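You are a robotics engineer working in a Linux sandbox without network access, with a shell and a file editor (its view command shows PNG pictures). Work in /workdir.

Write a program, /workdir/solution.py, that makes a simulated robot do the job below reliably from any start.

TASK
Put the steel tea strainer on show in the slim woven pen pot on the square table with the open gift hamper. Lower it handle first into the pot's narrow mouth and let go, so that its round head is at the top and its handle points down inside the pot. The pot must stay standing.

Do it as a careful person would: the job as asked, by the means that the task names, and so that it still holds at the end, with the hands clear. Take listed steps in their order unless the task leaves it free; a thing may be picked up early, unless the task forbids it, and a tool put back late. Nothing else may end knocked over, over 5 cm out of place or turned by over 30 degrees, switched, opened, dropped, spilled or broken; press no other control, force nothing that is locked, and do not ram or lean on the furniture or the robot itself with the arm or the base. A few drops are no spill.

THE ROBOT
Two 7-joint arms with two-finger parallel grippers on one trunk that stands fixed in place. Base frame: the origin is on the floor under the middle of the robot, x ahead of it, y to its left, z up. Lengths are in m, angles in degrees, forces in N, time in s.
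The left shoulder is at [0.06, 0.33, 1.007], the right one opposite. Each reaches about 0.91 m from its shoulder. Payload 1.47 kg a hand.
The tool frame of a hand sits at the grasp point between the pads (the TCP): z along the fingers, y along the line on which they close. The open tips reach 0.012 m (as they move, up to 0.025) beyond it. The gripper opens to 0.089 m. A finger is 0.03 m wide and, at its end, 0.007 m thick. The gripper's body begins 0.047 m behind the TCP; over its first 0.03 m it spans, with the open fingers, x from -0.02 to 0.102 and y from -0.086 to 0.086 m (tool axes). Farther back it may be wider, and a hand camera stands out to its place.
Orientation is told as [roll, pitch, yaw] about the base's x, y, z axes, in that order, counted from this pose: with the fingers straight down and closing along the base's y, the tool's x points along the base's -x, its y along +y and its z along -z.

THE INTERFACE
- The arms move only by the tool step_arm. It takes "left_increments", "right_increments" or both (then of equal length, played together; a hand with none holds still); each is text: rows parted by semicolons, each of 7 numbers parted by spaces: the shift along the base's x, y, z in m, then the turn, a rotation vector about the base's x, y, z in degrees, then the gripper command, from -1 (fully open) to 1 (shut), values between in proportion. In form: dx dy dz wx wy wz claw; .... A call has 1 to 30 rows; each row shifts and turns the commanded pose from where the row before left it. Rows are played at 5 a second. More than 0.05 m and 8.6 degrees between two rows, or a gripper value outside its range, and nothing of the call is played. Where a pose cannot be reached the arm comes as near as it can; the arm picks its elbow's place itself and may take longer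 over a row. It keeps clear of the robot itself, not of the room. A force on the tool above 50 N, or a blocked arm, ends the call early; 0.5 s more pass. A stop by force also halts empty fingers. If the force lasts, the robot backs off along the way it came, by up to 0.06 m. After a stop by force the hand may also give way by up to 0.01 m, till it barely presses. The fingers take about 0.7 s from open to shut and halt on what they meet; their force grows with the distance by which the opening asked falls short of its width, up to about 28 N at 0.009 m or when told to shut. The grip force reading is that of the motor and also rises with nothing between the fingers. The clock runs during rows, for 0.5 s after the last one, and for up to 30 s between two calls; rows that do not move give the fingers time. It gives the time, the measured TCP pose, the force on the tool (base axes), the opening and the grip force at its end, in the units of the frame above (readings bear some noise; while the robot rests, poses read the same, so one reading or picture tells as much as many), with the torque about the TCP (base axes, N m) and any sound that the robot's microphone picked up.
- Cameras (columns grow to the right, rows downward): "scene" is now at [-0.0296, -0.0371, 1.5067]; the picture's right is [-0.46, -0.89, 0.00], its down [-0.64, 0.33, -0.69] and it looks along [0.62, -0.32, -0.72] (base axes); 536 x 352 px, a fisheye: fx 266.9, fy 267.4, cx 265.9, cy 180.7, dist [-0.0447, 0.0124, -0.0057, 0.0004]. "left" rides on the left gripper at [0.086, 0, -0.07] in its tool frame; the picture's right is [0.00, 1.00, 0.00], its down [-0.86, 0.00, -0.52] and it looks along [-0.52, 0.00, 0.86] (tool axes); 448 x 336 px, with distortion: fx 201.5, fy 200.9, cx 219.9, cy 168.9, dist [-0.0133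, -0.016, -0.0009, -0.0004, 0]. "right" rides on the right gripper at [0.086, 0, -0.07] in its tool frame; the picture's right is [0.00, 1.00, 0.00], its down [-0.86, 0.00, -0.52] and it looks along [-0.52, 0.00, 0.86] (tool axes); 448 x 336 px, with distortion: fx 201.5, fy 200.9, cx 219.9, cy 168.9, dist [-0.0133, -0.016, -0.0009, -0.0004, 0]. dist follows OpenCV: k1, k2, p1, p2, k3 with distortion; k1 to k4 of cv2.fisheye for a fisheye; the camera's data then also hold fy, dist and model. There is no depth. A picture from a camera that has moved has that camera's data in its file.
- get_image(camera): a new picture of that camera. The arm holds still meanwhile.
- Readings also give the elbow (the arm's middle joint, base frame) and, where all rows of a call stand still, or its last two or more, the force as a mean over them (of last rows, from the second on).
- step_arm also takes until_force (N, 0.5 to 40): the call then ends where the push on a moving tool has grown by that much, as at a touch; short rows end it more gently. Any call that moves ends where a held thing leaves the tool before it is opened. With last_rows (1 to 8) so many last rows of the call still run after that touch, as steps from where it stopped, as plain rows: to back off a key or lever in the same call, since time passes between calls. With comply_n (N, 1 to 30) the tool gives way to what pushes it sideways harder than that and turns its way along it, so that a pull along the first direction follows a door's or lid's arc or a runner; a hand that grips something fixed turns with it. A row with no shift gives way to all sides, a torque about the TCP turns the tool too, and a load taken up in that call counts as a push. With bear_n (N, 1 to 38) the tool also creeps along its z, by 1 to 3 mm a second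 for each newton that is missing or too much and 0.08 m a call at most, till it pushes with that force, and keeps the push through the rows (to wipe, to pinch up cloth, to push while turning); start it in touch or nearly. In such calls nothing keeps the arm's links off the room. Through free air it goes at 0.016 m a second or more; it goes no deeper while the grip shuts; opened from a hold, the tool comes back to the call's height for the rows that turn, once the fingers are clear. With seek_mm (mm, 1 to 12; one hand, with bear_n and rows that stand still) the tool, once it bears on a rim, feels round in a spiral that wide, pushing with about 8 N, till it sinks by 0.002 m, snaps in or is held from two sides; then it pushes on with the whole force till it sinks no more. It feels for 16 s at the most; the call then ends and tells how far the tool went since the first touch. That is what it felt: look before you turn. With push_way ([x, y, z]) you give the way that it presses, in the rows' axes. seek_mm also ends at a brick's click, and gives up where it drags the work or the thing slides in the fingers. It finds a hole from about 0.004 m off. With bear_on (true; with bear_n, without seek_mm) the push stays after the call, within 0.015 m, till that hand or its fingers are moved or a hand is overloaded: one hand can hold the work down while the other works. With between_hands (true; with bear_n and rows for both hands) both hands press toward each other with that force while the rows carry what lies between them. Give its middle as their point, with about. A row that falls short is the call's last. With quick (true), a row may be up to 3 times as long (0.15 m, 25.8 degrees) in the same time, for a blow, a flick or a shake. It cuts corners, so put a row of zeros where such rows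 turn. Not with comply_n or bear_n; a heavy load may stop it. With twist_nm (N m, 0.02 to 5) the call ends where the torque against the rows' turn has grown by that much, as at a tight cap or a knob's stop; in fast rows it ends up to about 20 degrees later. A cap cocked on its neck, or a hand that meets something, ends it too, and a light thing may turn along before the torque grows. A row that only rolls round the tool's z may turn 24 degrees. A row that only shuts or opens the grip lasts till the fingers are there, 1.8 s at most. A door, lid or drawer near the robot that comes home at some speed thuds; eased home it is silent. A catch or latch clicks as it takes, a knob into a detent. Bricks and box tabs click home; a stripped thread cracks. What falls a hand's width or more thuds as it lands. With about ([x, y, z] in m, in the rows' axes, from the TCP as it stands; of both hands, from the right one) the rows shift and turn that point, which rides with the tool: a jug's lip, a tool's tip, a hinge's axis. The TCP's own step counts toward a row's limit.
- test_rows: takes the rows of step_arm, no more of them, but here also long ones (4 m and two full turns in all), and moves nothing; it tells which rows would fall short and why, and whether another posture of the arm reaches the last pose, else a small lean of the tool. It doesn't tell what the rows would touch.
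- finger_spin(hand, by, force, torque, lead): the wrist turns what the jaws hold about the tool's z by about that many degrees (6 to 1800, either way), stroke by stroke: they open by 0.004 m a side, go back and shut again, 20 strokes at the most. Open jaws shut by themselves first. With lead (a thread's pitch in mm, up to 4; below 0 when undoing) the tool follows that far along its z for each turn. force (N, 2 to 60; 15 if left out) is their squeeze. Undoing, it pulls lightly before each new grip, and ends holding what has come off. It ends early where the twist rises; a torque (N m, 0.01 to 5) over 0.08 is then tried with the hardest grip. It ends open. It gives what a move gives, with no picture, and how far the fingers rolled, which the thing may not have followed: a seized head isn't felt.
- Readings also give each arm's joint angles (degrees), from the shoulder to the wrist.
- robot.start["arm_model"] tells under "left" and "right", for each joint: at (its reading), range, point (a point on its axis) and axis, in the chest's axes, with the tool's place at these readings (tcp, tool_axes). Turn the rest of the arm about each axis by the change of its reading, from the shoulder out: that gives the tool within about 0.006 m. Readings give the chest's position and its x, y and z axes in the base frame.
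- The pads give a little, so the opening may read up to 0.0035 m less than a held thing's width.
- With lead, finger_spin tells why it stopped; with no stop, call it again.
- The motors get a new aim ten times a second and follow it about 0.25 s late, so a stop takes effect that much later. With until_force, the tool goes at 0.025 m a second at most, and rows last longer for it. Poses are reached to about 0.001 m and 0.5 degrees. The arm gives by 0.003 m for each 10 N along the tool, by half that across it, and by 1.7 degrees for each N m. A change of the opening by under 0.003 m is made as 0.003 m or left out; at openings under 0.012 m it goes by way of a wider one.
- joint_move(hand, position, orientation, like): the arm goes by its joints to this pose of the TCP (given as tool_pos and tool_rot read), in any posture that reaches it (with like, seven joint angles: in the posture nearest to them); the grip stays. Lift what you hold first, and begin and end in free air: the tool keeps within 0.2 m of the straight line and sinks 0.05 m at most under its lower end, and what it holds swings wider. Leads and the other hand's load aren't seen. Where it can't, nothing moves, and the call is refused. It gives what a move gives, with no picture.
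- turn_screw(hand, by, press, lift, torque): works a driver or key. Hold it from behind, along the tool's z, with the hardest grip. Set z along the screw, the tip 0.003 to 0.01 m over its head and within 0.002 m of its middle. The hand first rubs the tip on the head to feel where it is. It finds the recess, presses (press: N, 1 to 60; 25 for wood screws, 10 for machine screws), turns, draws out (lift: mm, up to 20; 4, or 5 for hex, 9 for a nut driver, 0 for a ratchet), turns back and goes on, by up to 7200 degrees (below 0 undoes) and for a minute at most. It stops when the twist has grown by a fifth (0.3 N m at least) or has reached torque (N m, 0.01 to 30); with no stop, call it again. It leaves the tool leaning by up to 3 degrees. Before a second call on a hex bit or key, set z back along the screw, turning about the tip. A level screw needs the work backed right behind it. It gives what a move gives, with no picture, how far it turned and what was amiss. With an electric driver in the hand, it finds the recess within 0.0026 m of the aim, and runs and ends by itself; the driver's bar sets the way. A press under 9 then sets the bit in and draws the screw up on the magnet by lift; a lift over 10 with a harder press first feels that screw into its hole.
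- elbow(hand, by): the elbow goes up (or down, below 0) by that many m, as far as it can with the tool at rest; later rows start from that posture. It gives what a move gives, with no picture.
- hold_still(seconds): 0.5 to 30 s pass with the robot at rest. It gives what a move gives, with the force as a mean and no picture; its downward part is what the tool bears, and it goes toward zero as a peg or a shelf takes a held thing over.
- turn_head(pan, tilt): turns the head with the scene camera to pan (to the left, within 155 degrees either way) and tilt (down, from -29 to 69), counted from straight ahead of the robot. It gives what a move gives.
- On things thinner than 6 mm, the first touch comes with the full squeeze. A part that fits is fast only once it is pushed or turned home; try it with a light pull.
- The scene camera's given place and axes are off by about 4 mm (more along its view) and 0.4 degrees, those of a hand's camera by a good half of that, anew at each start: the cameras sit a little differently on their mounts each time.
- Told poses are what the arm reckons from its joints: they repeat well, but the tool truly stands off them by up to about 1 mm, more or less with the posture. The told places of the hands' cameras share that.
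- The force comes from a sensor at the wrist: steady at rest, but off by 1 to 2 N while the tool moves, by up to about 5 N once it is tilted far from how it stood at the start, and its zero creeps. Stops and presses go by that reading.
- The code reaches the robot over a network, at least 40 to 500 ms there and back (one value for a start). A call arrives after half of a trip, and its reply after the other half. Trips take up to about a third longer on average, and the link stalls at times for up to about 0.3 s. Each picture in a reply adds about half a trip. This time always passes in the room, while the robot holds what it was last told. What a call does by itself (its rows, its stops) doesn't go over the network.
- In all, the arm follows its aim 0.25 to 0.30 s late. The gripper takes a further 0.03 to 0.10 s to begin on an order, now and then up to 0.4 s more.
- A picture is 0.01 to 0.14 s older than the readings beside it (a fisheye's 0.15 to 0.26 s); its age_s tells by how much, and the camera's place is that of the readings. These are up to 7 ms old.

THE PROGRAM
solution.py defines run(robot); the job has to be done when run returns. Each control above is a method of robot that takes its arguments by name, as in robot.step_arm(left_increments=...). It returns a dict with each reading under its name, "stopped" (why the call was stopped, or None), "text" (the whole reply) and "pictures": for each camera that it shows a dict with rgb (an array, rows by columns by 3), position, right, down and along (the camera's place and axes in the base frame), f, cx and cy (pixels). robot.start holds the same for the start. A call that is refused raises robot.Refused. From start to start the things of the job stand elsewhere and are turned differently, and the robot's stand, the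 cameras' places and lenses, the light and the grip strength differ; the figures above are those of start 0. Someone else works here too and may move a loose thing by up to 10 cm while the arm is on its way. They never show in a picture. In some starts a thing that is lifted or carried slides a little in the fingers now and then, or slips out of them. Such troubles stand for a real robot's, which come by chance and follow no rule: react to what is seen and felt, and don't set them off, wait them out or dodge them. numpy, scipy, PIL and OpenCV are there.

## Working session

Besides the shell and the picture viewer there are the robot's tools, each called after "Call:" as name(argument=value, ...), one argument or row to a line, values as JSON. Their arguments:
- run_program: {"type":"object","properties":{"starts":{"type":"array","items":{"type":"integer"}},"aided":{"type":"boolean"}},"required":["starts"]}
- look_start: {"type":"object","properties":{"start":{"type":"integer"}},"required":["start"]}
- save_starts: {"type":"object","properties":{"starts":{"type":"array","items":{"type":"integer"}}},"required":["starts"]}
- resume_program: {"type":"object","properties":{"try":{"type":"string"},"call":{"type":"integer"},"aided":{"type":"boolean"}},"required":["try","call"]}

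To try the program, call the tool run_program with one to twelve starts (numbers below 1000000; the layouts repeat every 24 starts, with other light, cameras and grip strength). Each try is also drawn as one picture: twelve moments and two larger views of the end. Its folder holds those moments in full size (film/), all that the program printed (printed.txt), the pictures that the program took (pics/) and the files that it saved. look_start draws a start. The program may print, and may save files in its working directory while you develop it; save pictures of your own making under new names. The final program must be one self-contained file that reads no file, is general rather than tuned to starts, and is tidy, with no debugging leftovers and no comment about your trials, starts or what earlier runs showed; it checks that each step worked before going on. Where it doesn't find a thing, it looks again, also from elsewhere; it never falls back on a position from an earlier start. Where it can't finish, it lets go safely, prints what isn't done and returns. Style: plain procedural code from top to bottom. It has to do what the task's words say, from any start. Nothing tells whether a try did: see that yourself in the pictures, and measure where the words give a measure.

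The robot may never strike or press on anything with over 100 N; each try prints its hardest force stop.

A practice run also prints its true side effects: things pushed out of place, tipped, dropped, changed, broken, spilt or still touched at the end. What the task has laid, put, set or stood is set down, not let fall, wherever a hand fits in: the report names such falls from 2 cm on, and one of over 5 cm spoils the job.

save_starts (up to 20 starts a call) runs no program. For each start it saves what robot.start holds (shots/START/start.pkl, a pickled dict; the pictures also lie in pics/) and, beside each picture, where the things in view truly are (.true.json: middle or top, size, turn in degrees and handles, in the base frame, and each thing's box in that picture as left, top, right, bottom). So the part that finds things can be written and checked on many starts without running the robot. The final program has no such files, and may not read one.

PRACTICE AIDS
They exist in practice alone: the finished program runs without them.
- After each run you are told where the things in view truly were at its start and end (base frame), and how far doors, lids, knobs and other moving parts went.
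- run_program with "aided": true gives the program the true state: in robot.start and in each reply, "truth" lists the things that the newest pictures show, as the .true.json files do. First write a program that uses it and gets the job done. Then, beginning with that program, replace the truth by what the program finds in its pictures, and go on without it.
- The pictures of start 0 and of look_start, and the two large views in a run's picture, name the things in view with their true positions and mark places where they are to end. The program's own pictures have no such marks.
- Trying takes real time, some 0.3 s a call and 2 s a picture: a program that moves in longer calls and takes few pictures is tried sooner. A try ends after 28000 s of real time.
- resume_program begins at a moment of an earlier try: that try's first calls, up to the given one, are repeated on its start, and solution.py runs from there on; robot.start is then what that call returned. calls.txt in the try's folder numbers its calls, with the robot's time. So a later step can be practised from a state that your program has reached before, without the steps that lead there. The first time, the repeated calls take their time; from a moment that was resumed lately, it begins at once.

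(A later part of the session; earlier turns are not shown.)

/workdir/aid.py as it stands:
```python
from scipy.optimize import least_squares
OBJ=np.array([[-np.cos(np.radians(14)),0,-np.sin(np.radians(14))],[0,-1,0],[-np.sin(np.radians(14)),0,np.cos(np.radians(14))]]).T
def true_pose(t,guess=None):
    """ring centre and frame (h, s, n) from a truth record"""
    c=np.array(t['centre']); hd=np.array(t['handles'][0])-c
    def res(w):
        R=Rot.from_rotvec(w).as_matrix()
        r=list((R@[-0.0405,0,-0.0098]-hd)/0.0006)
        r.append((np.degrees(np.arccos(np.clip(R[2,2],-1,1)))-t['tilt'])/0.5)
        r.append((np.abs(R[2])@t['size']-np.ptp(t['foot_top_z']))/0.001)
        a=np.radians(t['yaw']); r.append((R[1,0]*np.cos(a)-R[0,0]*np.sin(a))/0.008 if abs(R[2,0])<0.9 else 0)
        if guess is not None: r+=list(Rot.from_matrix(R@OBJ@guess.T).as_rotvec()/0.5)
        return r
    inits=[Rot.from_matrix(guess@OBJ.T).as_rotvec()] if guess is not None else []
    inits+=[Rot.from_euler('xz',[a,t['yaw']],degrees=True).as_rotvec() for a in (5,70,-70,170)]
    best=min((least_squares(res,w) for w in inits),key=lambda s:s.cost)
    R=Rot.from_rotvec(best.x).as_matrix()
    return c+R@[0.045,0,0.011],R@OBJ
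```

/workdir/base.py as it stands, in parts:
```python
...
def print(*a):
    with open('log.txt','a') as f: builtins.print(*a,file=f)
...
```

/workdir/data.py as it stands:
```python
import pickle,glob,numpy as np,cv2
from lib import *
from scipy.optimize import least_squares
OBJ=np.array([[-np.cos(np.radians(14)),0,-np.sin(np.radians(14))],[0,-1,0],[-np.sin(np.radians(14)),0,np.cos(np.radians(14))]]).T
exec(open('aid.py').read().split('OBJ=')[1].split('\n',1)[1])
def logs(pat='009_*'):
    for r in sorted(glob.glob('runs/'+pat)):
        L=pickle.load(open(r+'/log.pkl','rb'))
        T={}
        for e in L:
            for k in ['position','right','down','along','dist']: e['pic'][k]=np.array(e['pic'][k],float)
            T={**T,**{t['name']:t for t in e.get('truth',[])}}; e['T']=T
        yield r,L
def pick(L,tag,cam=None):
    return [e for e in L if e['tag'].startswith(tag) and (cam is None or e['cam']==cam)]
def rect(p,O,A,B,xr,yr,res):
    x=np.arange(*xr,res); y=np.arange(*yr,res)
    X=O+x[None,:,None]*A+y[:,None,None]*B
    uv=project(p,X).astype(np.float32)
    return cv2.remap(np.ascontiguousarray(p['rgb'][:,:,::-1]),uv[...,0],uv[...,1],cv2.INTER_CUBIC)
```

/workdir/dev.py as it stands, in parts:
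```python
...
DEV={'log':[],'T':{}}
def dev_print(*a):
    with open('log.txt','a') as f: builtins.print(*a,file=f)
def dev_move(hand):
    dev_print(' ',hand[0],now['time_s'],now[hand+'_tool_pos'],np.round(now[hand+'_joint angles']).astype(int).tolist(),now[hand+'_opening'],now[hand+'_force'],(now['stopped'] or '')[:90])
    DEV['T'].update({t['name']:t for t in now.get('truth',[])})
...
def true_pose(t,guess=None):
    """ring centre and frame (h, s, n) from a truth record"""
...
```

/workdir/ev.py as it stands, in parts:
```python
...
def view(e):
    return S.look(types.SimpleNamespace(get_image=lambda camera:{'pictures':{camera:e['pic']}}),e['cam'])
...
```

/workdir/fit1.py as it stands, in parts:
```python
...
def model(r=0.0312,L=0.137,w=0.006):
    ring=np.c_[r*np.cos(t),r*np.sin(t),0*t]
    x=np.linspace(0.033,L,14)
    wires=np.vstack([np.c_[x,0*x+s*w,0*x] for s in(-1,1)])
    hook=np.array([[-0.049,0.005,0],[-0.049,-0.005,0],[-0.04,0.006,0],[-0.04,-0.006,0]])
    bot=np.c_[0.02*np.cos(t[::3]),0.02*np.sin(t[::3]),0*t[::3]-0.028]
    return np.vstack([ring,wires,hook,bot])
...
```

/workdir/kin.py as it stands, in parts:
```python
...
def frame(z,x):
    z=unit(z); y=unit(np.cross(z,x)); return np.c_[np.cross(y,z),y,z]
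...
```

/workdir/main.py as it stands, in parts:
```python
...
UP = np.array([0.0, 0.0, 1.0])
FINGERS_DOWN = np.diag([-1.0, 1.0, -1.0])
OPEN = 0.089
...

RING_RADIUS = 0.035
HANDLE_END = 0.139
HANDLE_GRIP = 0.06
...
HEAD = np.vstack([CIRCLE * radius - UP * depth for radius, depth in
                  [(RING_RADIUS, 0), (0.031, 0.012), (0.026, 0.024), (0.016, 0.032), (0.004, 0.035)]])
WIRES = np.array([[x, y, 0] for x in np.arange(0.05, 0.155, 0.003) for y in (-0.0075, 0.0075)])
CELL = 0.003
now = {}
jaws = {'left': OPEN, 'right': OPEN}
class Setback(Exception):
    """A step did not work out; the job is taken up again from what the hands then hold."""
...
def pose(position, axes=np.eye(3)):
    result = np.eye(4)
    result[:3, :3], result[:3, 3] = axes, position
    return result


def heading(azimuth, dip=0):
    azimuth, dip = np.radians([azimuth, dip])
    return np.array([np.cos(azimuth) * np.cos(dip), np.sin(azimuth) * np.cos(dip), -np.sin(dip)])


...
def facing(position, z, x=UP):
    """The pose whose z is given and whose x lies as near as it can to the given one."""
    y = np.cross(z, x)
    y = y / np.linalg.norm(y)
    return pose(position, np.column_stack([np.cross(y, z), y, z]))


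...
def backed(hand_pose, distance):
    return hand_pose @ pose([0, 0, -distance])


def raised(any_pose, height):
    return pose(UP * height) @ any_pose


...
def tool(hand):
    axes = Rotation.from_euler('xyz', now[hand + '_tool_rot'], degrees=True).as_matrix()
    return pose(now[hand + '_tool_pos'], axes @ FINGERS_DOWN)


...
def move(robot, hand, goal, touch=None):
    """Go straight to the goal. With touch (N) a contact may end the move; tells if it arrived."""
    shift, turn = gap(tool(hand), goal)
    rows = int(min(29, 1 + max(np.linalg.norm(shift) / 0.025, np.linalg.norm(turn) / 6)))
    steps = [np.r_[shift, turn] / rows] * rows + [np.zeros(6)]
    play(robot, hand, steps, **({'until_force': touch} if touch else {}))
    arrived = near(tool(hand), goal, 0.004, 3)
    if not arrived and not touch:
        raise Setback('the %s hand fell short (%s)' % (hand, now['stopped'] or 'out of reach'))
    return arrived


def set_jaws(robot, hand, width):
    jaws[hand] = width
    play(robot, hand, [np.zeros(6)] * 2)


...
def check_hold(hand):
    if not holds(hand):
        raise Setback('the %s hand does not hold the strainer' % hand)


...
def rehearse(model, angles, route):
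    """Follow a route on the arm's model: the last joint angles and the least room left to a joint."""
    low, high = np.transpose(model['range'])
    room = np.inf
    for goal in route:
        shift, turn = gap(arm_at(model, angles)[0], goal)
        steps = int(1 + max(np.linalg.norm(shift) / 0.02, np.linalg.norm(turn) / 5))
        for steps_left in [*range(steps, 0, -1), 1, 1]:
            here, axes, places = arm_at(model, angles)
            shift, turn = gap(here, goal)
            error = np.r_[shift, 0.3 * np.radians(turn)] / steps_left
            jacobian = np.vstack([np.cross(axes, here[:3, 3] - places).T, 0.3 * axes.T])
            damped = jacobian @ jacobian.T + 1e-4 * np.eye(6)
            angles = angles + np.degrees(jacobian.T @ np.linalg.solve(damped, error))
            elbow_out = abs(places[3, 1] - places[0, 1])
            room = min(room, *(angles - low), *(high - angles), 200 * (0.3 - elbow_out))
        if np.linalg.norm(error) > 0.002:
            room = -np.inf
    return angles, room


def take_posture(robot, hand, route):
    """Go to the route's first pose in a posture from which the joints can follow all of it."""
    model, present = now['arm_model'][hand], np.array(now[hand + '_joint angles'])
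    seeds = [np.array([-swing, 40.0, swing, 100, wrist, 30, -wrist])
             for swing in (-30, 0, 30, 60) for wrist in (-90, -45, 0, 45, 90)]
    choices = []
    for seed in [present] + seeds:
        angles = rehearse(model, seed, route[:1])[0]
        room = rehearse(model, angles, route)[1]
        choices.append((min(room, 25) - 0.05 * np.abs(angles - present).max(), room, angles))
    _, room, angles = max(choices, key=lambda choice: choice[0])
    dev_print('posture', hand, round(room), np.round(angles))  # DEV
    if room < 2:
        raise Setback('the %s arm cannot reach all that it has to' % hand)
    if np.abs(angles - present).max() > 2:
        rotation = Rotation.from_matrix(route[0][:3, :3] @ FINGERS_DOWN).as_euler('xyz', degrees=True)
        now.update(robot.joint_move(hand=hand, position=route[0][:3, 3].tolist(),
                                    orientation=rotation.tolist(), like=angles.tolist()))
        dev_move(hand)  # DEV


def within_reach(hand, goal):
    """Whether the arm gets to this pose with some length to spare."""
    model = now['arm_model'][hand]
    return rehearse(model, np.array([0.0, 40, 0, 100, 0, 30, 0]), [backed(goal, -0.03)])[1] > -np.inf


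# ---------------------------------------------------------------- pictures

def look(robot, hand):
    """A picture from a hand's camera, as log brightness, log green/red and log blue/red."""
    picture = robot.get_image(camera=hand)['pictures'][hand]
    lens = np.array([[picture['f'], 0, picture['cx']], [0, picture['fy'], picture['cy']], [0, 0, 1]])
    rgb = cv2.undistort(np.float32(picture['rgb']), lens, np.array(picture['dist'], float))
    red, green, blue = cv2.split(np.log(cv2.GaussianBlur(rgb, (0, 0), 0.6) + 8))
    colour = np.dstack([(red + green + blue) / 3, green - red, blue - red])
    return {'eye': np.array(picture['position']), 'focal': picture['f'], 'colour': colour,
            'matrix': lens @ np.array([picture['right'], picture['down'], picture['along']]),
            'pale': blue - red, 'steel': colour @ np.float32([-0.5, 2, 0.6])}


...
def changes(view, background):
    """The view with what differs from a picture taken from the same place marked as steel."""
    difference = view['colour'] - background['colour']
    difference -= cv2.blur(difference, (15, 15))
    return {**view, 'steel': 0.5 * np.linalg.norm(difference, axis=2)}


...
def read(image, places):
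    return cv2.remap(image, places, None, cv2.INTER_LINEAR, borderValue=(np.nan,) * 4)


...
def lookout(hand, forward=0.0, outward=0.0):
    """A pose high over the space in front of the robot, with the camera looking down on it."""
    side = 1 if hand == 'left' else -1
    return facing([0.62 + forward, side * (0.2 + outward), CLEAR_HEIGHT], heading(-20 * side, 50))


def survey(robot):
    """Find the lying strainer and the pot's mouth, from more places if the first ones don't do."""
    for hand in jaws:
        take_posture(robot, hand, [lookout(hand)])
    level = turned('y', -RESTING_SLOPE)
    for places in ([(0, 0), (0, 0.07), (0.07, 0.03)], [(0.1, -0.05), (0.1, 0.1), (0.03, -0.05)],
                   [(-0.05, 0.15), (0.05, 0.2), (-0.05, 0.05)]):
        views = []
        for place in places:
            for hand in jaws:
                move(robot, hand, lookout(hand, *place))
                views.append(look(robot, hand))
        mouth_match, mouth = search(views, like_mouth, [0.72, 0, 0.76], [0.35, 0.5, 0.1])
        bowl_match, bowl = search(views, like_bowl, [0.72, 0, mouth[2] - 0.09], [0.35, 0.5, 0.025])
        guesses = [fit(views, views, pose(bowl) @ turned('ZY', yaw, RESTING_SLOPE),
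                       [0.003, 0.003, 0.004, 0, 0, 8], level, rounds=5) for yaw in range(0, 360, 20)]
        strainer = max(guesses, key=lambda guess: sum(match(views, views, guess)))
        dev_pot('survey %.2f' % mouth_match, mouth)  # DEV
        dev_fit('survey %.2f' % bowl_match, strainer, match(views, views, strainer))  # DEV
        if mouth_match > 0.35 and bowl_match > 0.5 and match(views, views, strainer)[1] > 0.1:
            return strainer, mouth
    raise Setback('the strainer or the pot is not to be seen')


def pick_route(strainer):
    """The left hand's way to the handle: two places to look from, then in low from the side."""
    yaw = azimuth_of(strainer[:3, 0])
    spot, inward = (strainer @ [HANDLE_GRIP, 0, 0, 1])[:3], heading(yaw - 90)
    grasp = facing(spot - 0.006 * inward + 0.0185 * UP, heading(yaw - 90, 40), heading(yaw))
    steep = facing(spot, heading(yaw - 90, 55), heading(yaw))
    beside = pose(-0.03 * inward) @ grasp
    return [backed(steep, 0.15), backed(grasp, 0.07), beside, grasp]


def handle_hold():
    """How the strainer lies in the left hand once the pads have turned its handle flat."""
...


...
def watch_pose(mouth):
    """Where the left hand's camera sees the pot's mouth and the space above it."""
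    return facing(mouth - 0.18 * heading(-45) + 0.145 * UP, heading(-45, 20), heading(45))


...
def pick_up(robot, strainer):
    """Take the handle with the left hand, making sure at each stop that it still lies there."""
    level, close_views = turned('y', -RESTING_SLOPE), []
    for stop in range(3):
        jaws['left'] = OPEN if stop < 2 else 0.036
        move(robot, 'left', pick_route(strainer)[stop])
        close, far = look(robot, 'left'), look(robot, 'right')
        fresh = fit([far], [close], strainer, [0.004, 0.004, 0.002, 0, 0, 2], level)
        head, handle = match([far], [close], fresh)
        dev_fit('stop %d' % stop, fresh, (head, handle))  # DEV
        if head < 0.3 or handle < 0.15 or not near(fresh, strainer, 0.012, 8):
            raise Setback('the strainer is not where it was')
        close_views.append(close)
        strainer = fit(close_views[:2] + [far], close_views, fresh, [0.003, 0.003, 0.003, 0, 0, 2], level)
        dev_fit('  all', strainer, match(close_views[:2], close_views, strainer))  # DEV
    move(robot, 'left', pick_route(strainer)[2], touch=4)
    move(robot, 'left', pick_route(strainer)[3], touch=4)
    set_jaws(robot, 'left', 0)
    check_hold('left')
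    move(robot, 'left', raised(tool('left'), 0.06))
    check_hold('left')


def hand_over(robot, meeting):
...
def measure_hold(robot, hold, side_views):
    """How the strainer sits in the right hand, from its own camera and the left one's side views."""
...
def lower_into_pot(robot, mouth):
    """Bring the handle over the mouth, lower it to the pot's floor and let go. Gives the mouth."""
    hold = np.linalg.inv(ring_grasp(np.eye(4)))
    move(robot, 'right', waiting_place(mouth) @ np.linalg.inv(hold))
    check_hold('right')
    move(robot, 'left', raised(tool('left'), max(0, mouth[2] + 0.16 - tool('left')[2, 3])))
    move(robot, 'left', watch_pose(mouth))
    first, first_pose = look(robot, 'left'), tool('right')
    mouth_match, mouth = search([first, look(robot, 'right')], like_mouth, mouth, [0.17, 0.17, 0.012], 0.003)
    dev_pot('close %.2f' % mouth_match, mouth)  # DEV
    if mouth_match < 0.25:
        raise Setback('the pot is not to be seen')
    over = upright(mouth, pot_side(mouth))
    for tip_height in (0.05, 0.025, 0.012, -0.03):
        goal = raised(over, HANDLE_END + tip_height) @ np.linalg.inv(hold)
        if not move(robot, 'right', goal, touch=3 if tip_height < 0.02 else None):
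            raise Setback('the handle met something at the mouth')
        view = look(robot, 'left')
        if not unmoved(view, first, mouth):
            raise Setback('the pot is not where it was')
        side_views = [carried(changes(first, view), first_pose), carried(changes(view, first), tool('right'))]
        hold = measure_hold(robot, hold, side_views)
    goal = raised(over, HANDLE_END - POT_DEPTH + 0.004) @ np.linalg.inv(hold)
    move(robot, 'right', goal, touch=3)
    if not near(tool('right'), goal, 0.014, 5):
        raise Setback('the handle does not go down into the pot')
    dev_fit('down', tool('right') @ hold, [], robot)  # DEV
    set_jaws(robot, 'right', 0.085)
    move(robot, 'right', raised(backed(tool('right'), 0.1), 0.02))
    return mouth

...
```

View /workdir/pics/m.png

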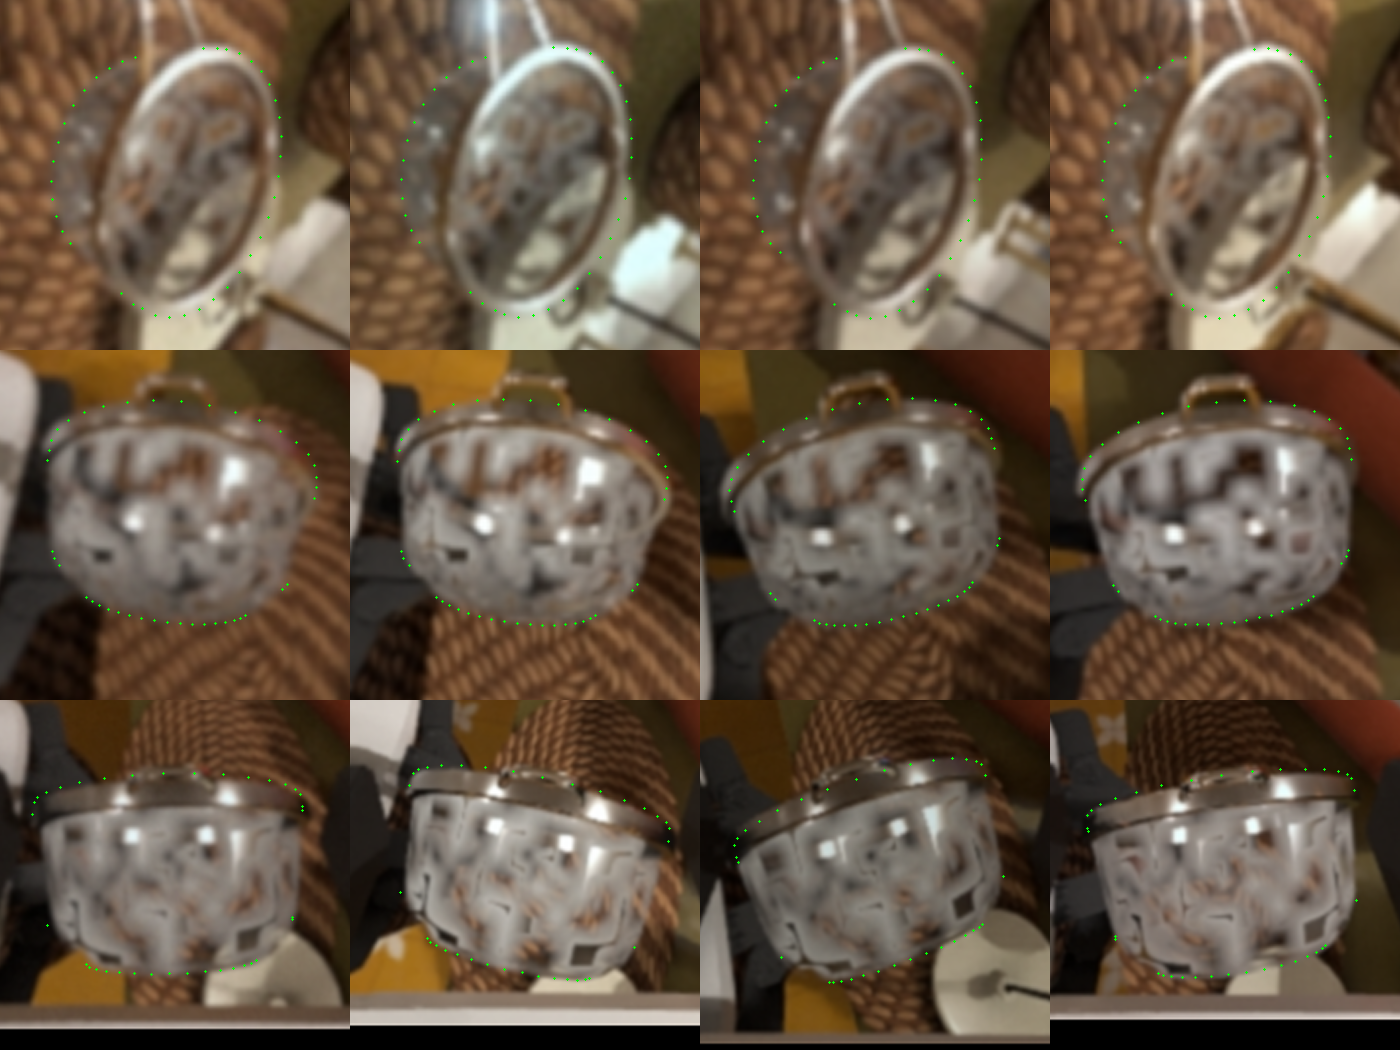

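```bash
cd /workdir && cat > t.py <<'E'
from ev import *
import data
from kin import frame,dirv
np.set_printoptions(precision=4,suppress=True,linewidth=170)
def cross(rel): k=-rel[0,3]/rel[0,0]; return np.r_[k,(rel[:3,3]+k*rel[:3,0])[1:]]
for r,L in data.logs():
    if r[14:] in ('13','16','17'): continue
    o=[]
    for tag in ['pre0.00','lifted','present']:
        e=data.pick(L,tag)[-1]; p,R=e['left']
        g=None if tag=='pre0.00' else frame(R[:,1],R@[0.94,0,0.34])
        H,F=S.true_pose(e['T']['tea strainer'],g); rel=np.linalg.inv(S.pose(p,R))@S.pose(H,F); o+=[tag,cross(rel),'%.2f'%rel[2,0]]
    print(r[14:],'z %.4f'%data.pick(L,'pre0.00')[-1]['left'][0][2],*o)
E
python t.py; grep -B3 -A3 '92.0' runs/010_start10/calls.txt | cut -c1-200
```

```text
10 z 0.6596 pre0.00 [ 0.0596 -0.0026  0.0172] 0.17 lifted [ 0.0595 -0.0005  0.0142] 0.34 present [ 0.0536 -0.0008  0.0152] 0.32
12 z 0.6593 pre0.00 [ 0.0607 -0.0024  0.0174] 0.18 lifted [ 0.0602 -0.0002  0.0139] 0.36 present [ 0.0591 -0.0016  0.0137] 0.35
15 z 0.6588 pre0.00 [ 0.0608 -0.0033  0.0156] 0.16 lifted [ 0.0599 -0.0005  0.0138] 0.30 present [0.0613 0.0001 0.0144] 0.30
18 z 0.6592 pre0.00 [ 0.0598 -0.0023  0.017 ] 0.18 lifted [ 0.0592 -0.0009  0.011 ] 0.34 present [ 0.0559 -0.0006  0.0103] 0.38
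19 z 0.6595 pre0.00 [ 0.0598 -0.0015  0.0183] 0.16 lifted [ 0.0588 -0.0002  0.0149] 0.33 present [ 0.0587 -0.0001  0.0152] 0.33
20 z 0.6596 pre0.00 [ 0.0607 -0.0027  0.0174] 0.17 lifted [0.0606 0.     0.015 ] 0.33 present [ 0.0603 -0.0011  0.0147] 0.35
5 z 0.6608 pre0.00 [ 0.0616 -0.0022  0.0203] 0.16 lifted [ 0.0616 -0.0024  0.0162] 0.35 present [ 0.0584 -0.0019  0.0141] 0.34
6 z 0.6590 pre0.00 [ 0.0611 -0.0032  0.016 ] 0.17 lifted [ 0.0602 -0.0004  0.012 ] 0.36 present [ 0.0596 -0.0005  0.0116] 0.36
7 z 0.6591 pre0.00 [ 0.0595 -0.0025  0.0166] 0.16 lifted [ 0.0604 -0.0006  0.0143] 0.34 present [ 0.0606 -0.      0.0144] 0.33
51 86.9 s get_image
52 88.5 s step_arm
53 90.5 s step_arm
54 92.0 s step_arm
55 93.4 s step_arm
56 95.2 s step_arm
57 96.6 s step_arm
```

```bash
cd /workdir && python - <<'E'
s=open('main.py').read()
def rep(a,b):
    global s
    assert s.count(a)==1,(s.count(a),a); s=s.replace(a,b)
rep("[(RING_RADIUS, 0), (0.031, 0.012), (0.026, 0.024), (0.016, 0.032), (0.004, 0.035)]","[(0.035, -0.005), (0.035, -0.001), (0.031, 0.012), (0.029, 0.022), (0.02, 0.03)]")
rep("RING_RADIUS = 0.035\n","")
rep("max(np.linalg.norm(shift) / 0.025, np.linalg.norm(turn) / 6)))","max(np.linalg.norm(shift) / (0.003 if touch else 0.025), np.linalg.norm(turn) / 6)))")
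rep("""    low, high = np.transpose(model['range'])
""","""    low, high = np.transpose(model['range'])
    low[1] = -15  # with the upper arm upright, the shoulder may swing either way
""")
rep("""    _, room, angles = max(choices, key=lambda choice: choice[0])
    dev_print('posture', hand, round(room), np.round(angles))  # DEV
    if room < 2:
        raise Setback('the %s arm cannot reach all that it has to' % hand)
    if np.abs(angles - present).max() > 2:
        rotation = Rotation.from_matrix(route[0][:3, :3] @ FINGERS_DOWN).as_euler('xyz', degrees=True)
        now.update(robot.joint_move(hand=hand, position=route[0][:3, 3].tolist(),
                                    orientation=rotation.tolist(), like=angles.tolist()))
        dev_move(hand)  # DEV
""","""    rotation = Rotation.from_matrix(route[0][:3, :3] @ FINGERS_DOWN).as_euler('xyz', degrees=True)
    for _, room, angles in sorted(choices, key=lambda choice: -choice[0]):
        dev_print('posture', hand, np.round(room), np.round(angles))  # DEV
        if room < 2:
            continue
        try:
            if np.abs(angles - present).max() > 2:
                now.update(robot.joint_move(hand=hand, position=route[0][:3, 3].tolist(),
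                                            orientation=rotation.tolist(), like=angles.tolist()))
                dev_move(hand)  # DEV
            return
        except robot.Refused:
            dev_print('REFUSED')  # DEV
            continue
    raise Setback('the %s arm cannot reach all that it has to' % hand)
""")
rep("min(room, 25) - 0.05","min(room, 30) - 0.03")
rep("""    difference = view['colour'] - background['colour']
    difference -= cv2.blur(difference, (15, 15))
    return {**view, 'steel': 0.5 * np.linalg.norm(difference, axis=2)}""","""    return {**view, 'steel': np.linalg.norm(view['rgb'] - background['rgb'], axis=2) / 255}""")
rep("""    red, green, blue = cv2.split(np.log(cv2.GaussianBlur(rgb, (0, 0), 0.6) + 8))
""","""    rgb = cv2.GaussianBlur(rgb, (0, 0), 0.6)
    red, green, blue = cv2.split(np.log(rgb + 8))
""")
rep("'focal': picture['f'], 'colour': colour,","'focal': picture['f'], 'rgb': rgb, 'colour': colour,")
rep("spot - 0.006 * inward + 0.0185 * UP","spot - 0.009 * inward + 0.0143 * UP")
rep("""    return [backed(steep, 0.15), backed(grasp, 0.07), beside, grasp]""","""    return [backed(steep, 0.15), backed(grasp, 0.08), raised(beside, 0.01), beside, grasp]""")
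rep("""        jaws['left'] = OPEN if stop < 2 else 0.036
""","""        if stop == 2:
            set_jaws(robot, 'left', 0.03)
""")
rep("""    move(robot, 'left', pick_route(strainer)[2], touch=4)
    move(robot, 'left', pick_route(strainer)[3], touch=4)
""","""    above, beside, grasp = pick_route(strainer)[2:]
    move(robot, 'left', above)
    move(robot, 'left', raised(beside, -0.009), touch=2.5)
    ground = max(tool('left')[2, 3] + 0.002 - beside[2, 3], -0.004)
    dev_print('ground %.4f' % ground)  # DEV
    move(robot, 'left', raised(beside, ground))
    move(robot, 'left', raised(grasp, ground), touch=4)
    dev_hold('left', 'before')  # DEV
""")
rep("""    move(robot, 'left', raised(tool('left'), 0.06))
    check_hold('left')
""","""    move(robot, 'left', raised(tool('left'), 0.06))
    check_hold('left')
    dev_hold('left', 'lifted')  # DEV
""")
rep("""    for hand in jaws:
        take_posture(robot, hand, [lookout(hand)])
""","""    for hand in jaws:
        take_posture(robot, hand, [lookout(hand)])
        if jaws[hand] < OPEN:
            set_jaws(robot, hand, OPEN)
""")
rep("return facing(mouth - 0.18 * heading(-45) + 0.145 * UP, heading(-45, 20), heading(45))","return facing(mouth - 0.19 * heading(-43) + 0.15 * UP, heading(-55, 20), heading(35))")
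rep("""    move(robot, 'left', watch_pose(mouth))
""","""    jaws['left'] = OPEN
    move(robot, 'left', watch_pose(mouth))
""")
rep("""        hold = measure_hold(robot, hold, side_views)
""","""        measured = measure_hold(robot, hold, side_views)
        hold = measured if tip_height > 0 else hold
""")
rep("np.arange(0.05, 0.155, 0.003)","np.arange(0.05, 0.16, 0.003)")
open('main.py','w').write(s)
E
cat >> dev.py <<'E'
def dev_hold(hand,tag):
    t=DEV['T'].get('tea strainer')
    if not t: return
    g=(tool(hand)@handle_hold())[:3,:3] if tag!='before' else None
    rel=np.linalg.inv(tool(hand))@pose(*true_pose(t,g)); k=-rel[0,3]/rel[0,0]
    dev_print('HOLD',tag,np.round(np.r_[k,(rel[:3,3]+k*rel[:3,0])[1:]],4),'%.2f'%rel[2,0],now[hand+'_opening'])
E
cat main.py dev.py > solution.py; python -c "import solution"
```

```text
(no output)
```

Call:
run_program(
  starts=[10,21,14,1,11,22,8,19],
  aided=true,
)

```text
start 10: the program ran to its end; ended at 220 s after 104 calls; force stops 0; side effects: strainer is still touched; picture: runs/011_start10/film.png
truly, at the start (base frame, m): tea strainer middle [0.636, 0.07, 0.65], turned -135.0 degrees; woven pen pot middle [0.67, -0.129, 0.683], turned -54.0 degrees; agarbatti stick middle [0.576, -0.053, 0.712], turned -135.0 degrees; incense box middle [0.735, -0.206, 0.737], turned -143.0 degrees; snack jar middle [0.828, 0.125, 0.717], turned -170.0 degrees; snack jar middle [0.814, 0.048, 0.718], turned -162.0 degrees; oval woven mat middle [0.626, 0.035, 0.623], turned -135.0 degrees; incense box middle [0.882, 0.024, 0.756], turned -115.0 degrees; snack jar middle [0.892, 0.091, 0.736], turned -178.0 degrees; incense holder middle [0.57, -0.059, 0.641], turned -135.0 degrees; snack jar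 middle [0.797, -0.078, 0.726], turned -146.0 degrees; spice jar middle [0.853, -0.032, 0.725], turned -154.0 degrees; hamper insert middle [0.84, 0.012, 0.654], turned -102.0 degrees
truly, at the end (base frame, m): tea strainer middle [0.648, 0.0, 0.951], turned -60.0 degrees; woven pen pot middle [0.67, -0.129, 0.683], turned -54.0 degrees; agarbatti stick middle [0.577, -0.053, 0.712], turned -135.0 degrees; snack jar middle [0.814, 0.048, 0.718], turned -162.0 degrees; snack jar middle [0.797, -0.078, 0.726], turned -146.0 degrees; incense box middle [0.735, -0.206, 0.737], turned -143.0 degrees; incense holder middle [0.57, -0.059, 0.641], turned -135.0 degrees; incense box middle [0.882, 0.024, 0.756], turned -115.0 degrees; snack jar middle [0.828, 0.125, 0.717], turned -170.0 degrees; spice jar middle [0.853, -0.032, 0.725], turned -154.0 degrees; oval woven mat middle [0.627, 0.034, 0.623], turned -135.0 degrees; snack jar middle [0.892, 0.091, 0.736], turned -178.0 degrees; hamper insert middle [0.84, 0.012, 0.654], turned -102.0 degrees; hamper lid middle [0.955, -0.012, 0.763], turned -102.0 degrees; hamper box middle [0.866, 0.007, 0.672], turned -102.0 degrees
Setback: the strainer is not where it was
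Setback: the strainer is not to be seen in the left hand
Setback: the strainer is not to be seen in the left hand
Setback: the strainer is not to be seen in the left hand
Setback: the strainer is not to be seen in the left hand
Setback: the strainer is not to be seen in the left hand
Not done: the strainer is not in the pen pot.

start 21: the program ran to its end; ended at 210 s after 97 calls; force stops 0; side effects: strainer is still touched; picture: runs/011_start21/film.png
truly, at the start (base frame, m): tea strainer middle [0.605, 0.314, 0.65], turned -135.0 degrees; woven pen pot middle [0.604, 0.076, 0.683], turned -141.0 degrees; agarbatti stick middle [0.546, 0.191, 0.712], turned -135.0 degrees; incense box middle [0.704, 0.038, 0.737], turned -143.0 degrees; oval woven mat middle [0.595, 0.279, 0.623], turned -135.0 degrees; snack jar middle [0.783, 0.292, 0.718], turned -162.0 degrees; snack jar middle [0.798, 0.369, 0.717], turned -170.0 degrees; incense holder middle [0.539, 0.185, 0.641], turned -135.0 degrees; snack jar middle [0.767, 0.166, 0.726], turned -146.0 degrees; incense box middle [0.852, 0.268, 0.756], turned -115.0 degrees; snack jar middle [0.862, 0.335, 0.736], turned -178.0 degrees; spice jar middle [0.823, 0.212, 0.725], turned -154.0 degrees
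truly, at the end (base frame, m): tea strainer middle [0.617, 0.232, 0.925], turned -60.0 degrees; woven pen pot middle [0.604, 0.076, 0.683], turned -141.0 degrees; agarbatti stick middle [0.546, 0.191, 0.712], turned -135.0 degrees; snack jar middle [0.767, 0.166, 0.726], turned -146.0 degrees; snack jar middle [0.783, 0.292, 0.718], turned -162.0 degrees; incense box middle [0.704, 0.038, 0.737], turned -143.0 degrees; incense holder middle [0.54, 0.185, 0.641], turned -135.0 degrees; incense box middle [0.852, 0.268, 0.756], turned -115.0 degrees; spice jar middle [0.823, 0.212, 0.725], turned -154.0 degrees; snack jar middle [0.798, 0.369, 0.717], turned -170.0 degrees; oval woven mat middle [0.595, 0.279, 0.623], turned -135.0 degrees; snack jar middle [0.862, 0.335, 0.736], turned -178.0 degrees; hamper insert middle [0.809, 0.256, 0.654], turned -102.0 degrees; hamper lid middle [0.924, 0.232, 0.763], turned -102.0 degrees; hamper box middle [0.836, 0.25, 0.672], turned -102.0 degrees
Setback: the strainer is not where it was
Setback: the strainer is not to be seen in the left hand
Setback: the strainer is not to be seen in the left hand
Setback: the strainer is not to be seen in the left hand
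Setback: the strainer is not to be seen in the left hand
Setback: the strainer is not to be seen in the left hand
Not done: the strainer is not in the pen pot.

start 14: the program ran to its end; ended at 135 s after 72 calls; force stops 0; side effects: none; picture: runs/011_start14/film.png
truly, at the start (base frame, m): tea strainer middle [0.694, -0.013, 0.65], turned -135.0 degrees; woven pen pot middle [0.706, -0.243, 0.683], turned -140.0 degrees; agarbatti stick middle [0.635, -0.136, 0.712], turned -135.0 degrees; incense box middle [0.793, -0.288, 0.737], turned -143.0 degrees; incense holder middle [0.629, -0.142, 0.641], turned -135.0 degrees; oval woven mat middle [0.684, -0.048, 0.623], turned -135.0 degrees
truly, at the end (base frame, m): tea strainer middle [0.708, -0.243, 0.72], turned -164.0 degrees; woven pen pot middle [0.706, -0.243, 0.682], turned -140.0 degrees; agarbatti stick middle [0.635, -0.136, 0.712], turned -135.0 degrees; incense box middle [0.793, -0.288, 0.737], turned -143.0 degrees; incense holder middle [0.629, -0.142, 0.641], turned -135.0 degrees; oval woven mat middle [0.685, -0.048, 0.623], turned -135.0 degrees; snack jar middle [0.856, -0.161, 0.726], turned -146.0 degrees; snack jar middle [0.872, -0.034, 0.718], turned -162.0 degrees; snack jar middle [0.887, 0.042, 0.717], turned -170.0 degrees; spice jar middle [0.912, -0.114, 0.725], turned -154.0 degrees
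The strainer stands in the pen pot.

start 1: the program ran to its end; ended at 202 s after 107 calls; force stops 0; side effects: none; picture: runs/011_start1/film.png
truly, at the start (base frame, m): tea strainer middle [0.648, 0.082, 0.65], turned -135.0 degrees; woven pen pot middle [0.661, -0.146, 0.683], turned 170.0 degrees; incense box middle [0.747, -0.194, 0.737], turned -143.0 degrees; agarbatti stick middle [0.588, -0.041, 0.712], turned -135.0 degrees; incense holder middle [0.582, -0.047, 0.641], turned -135.0 degrees; snack jar middle [0.809, -0.066, 0.726], turned -146.0 degrees
truly, at the end (base frame, m): tea strainer middle [0.662, -0.146, 0.72], turned -148.0 degrees; woven pen pot middle [0.661, -0.146, 0.682], turned 170.0 degrees; agarbatti stick middle [0.589, -0.042, 0.712], turned -135.0 degrees; incense box middle [0.747, -0.194, 0.737], turned -143.0 degrees; incense holder middle [0.583, -0.049, 0.641], turned -135.0 degrees; oval woven mat middle [0.639, 0.045, 0.623], turned -135.0 degrees; snack jar middle [0.809, -0.066, 0.726], turned -146.0 degrees; snack jar middle [0.826, 0.06, 0.718], turned -162.0 degrees; snack jar middle [0.84, 0.137, 0.717], turned -170.0 degrees
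Setback: the strainer is not where it was
Setback: the left hand fell short (out of reach)
The strainer stands in the pen pot.

start 11: the program ran to its end; ended at 229 s after 117 calls; force stops 0; side effects: none; picture: runs/011_start11/film.png
truly, at the start (base frame, m): tea strainer middle [0.822, 0.027, 0.65], turned -135.0 degrees; woven pen pot middle [0.868, -0.167, 0.683], turned -135.0 degrees; agarbatti stick middle [0.762, -0.096, 0.712], turned -135.0 degrees; incense holder middle [0.756, -0.102, 0.641], turned -135.0 degrees
truly, at the end (base frame, m): tea strainer middle [0.87, -0.165, 0.716], turned -22.0 degrees; woven pen pot middle [0.868, -0.167, 0.682], turned -135.0 degrees; agarbatti stick middle [0.762, -0.096, 0.712], turned -135.0 degrees; incense box middle [0.921, -0.249, 0.737], turned -143.0 degrees; snack jar middle [0.983, -0.121, 0.726], turned -146.0 degrees; incense holder middle [0.756, -0.102, 0.641], turned -135.0 degrees; oval woven mat middle [0.812, -0.008, 0.623], turned -135.0 degrees; snack jar middle [1.0, 0.005, 0.718], turned -162.0 degrees; spice jar middle [1.039, -0.075, 0.725], turned -154.0 degrees; snack jar middle [1.014, 0.082, 0.717], turned -170.0 degrees; incense box middle [1.068, -0.019, 0.756], turned -115.0 degrees
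Setback: the handle is not to be seen below the right hand
Setback: the handle is not to be seen below the right hand
Setback: the handle is not to be seen below the right hand
The strainer stands in the pen pot.

start 22: the program ran to its end; ended at 156 s after 72 calls; force stops 0; side effects: none; picture: runs/011_start22/film.png
truly, at the start (base frame, m): tea strainer middle [0.651, 0.086, 0.65], turned -135.0 degrees; woven pen pot middle [0.697, -0.109, 0.683], turned -135.0 degrees; incense box middle [0.75, -0.19, 0.737], turned -143.0 degrees; agarbatti stick middle [0.592, -0.037, 0.712], turned -135.0 degrees; incense holder middle [0.585, -0.044, 0.641], turned -135.0 degrees; snack jar middle [0.813, -0.062, 0.726], turned -146.0 degrees
truly, at the end (base frame, m): tea strainer middle [0.698, -0.106, 0.72], turned -158.0 degrees; woven pen pot middle [0.697, -0.109, 0.682], turned -135.0 degrees; agarbatti stick middle [0.592, -0.037, 0.712], turned -135.0 degrees; incense box middle [0.75, -0.19, 0.737], turned -143.0 degrees; incense holder middle [0.585, -0.044, 0.641], turned -135.0 degrees; snack jar middle [0.813, -0.062, 0.726], turned -146.0 degrees; oval woven mat middle [0.641, 0.05, 0.623], turned -135.0 degrees; snack jar middle [0.829, 0.064, 0.718], turned -162.0 degrees; snack jar middle [0.844, 0.141, 0.717], turned -170.0 degrees; spice jar middle [0.869, -0.016, 0.725], turned -154.0 degrees; incense box middle [0.898, 0.039, 0.756], turned -115.0 degrees; snack jar middle [0.908, 0.107, 0.736], turned -178.0 degrees
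The strainer stands in the pen pot.

start 8: the program ran to its end; ended at 152 s after 75 calls; force stops 0; side effects: none; picture: runs/011_start8/film.png
truly, at the start (base frame, m): tea strainer middle [0.803, -0.025, 0.65], turned -135.0 degrees; woven pen pot middle [0.849, -0.219, 0.683], turned -135.0 degrees; agarbatti stick middle [0.743, -0.148, 0.712], turned -135.0 degrees
truly, at the end (base frame, m): tea strainer middle [0.849, -0.217, 0.72], turned -159.0 degrees; woven pen pot middle [0.849, -0.219, 0.682], turned -135.0 degrees; agarbatti stick middle [0.743, -0.148, 0.712], turned -135.0 degrees; incense box middle [0.902, -0.3, 0.737], turned -143.0 degrees; incense holder middle [0.737, -0.154, 0.641], turned -135.0 degrees; snack jar middle [0.964, -0.173, 0.726], turned -146.0 degrees; oval woven mat middle [0.793, -0.06, 0.623], turned -135.0 degrees; snack jar middle [0.981, -0.046, 0.718], turned -162.0 degrees; snack jar middle [0.995, 0.03, 0.717], turned -170.0 degrees; spice jar middle [1.02, -0.126, 0.725], turned -154.0 degrees; incense box middle [1.049, -0.071, 0.756], turned -115.0 degrees; snack jar middle [1.059, -0.004, 0.736], turned -178.0 degrees
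Setback: the left hand fell short (out of reach)
The strainer stands in the pen pot.

start 19: the program ran to its end; ended at 132 s after 72 calls; force stops 0; side effects: none; picture: runs/011_start19/film.png
truly, at the start (base frame, m): tea strainer middle [0.631, 0.218, 0.65], turned -135.0 degrees; woven pen pot middle [0.662, -0.003, 0.683], turned -142.0 degrees; agarbatti stick middle [0.571, 0.095, 0.712], turned -135.0 degrees; incense box middle [0.73, -0.058, 0.737], turned -143.0 degrees
truly, at the end (base frame, m): tea strainer middle [0.662, 0.004, 0.72], turned -129.0 degrees; woven pen pot middle [0.662, -0.003, 0.682], turned -142.0 degrees; agarbatti stick middle [0.571, 0.095, 0.712], turned -135.0 degrees; incense box middle [0.73, -0.058, 0.737], turned -143.0 degrees; incense holder middle [0.565, 0.088, 0.641], turned -135.0 degrees; oval woven mat middle [0.621, 0.182, 0.623], turned -135.0 degrees; snack jar middle [0.792, 0.07, 0.726], turned -146.0 degrees; snack jar middle [0.809, 0.196, 0.718], turned -162.0 degrees; snack jar middle [0.823, 0.273, 0.717], turned -170.0 degrees; spice jar middle [0.848, 0.116, 0.725], turned -154.0 degrees; incense box middle [0.877, 0.171, 0.756], turned -115.0 degrees
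The strainer stands in the pen pot.
```

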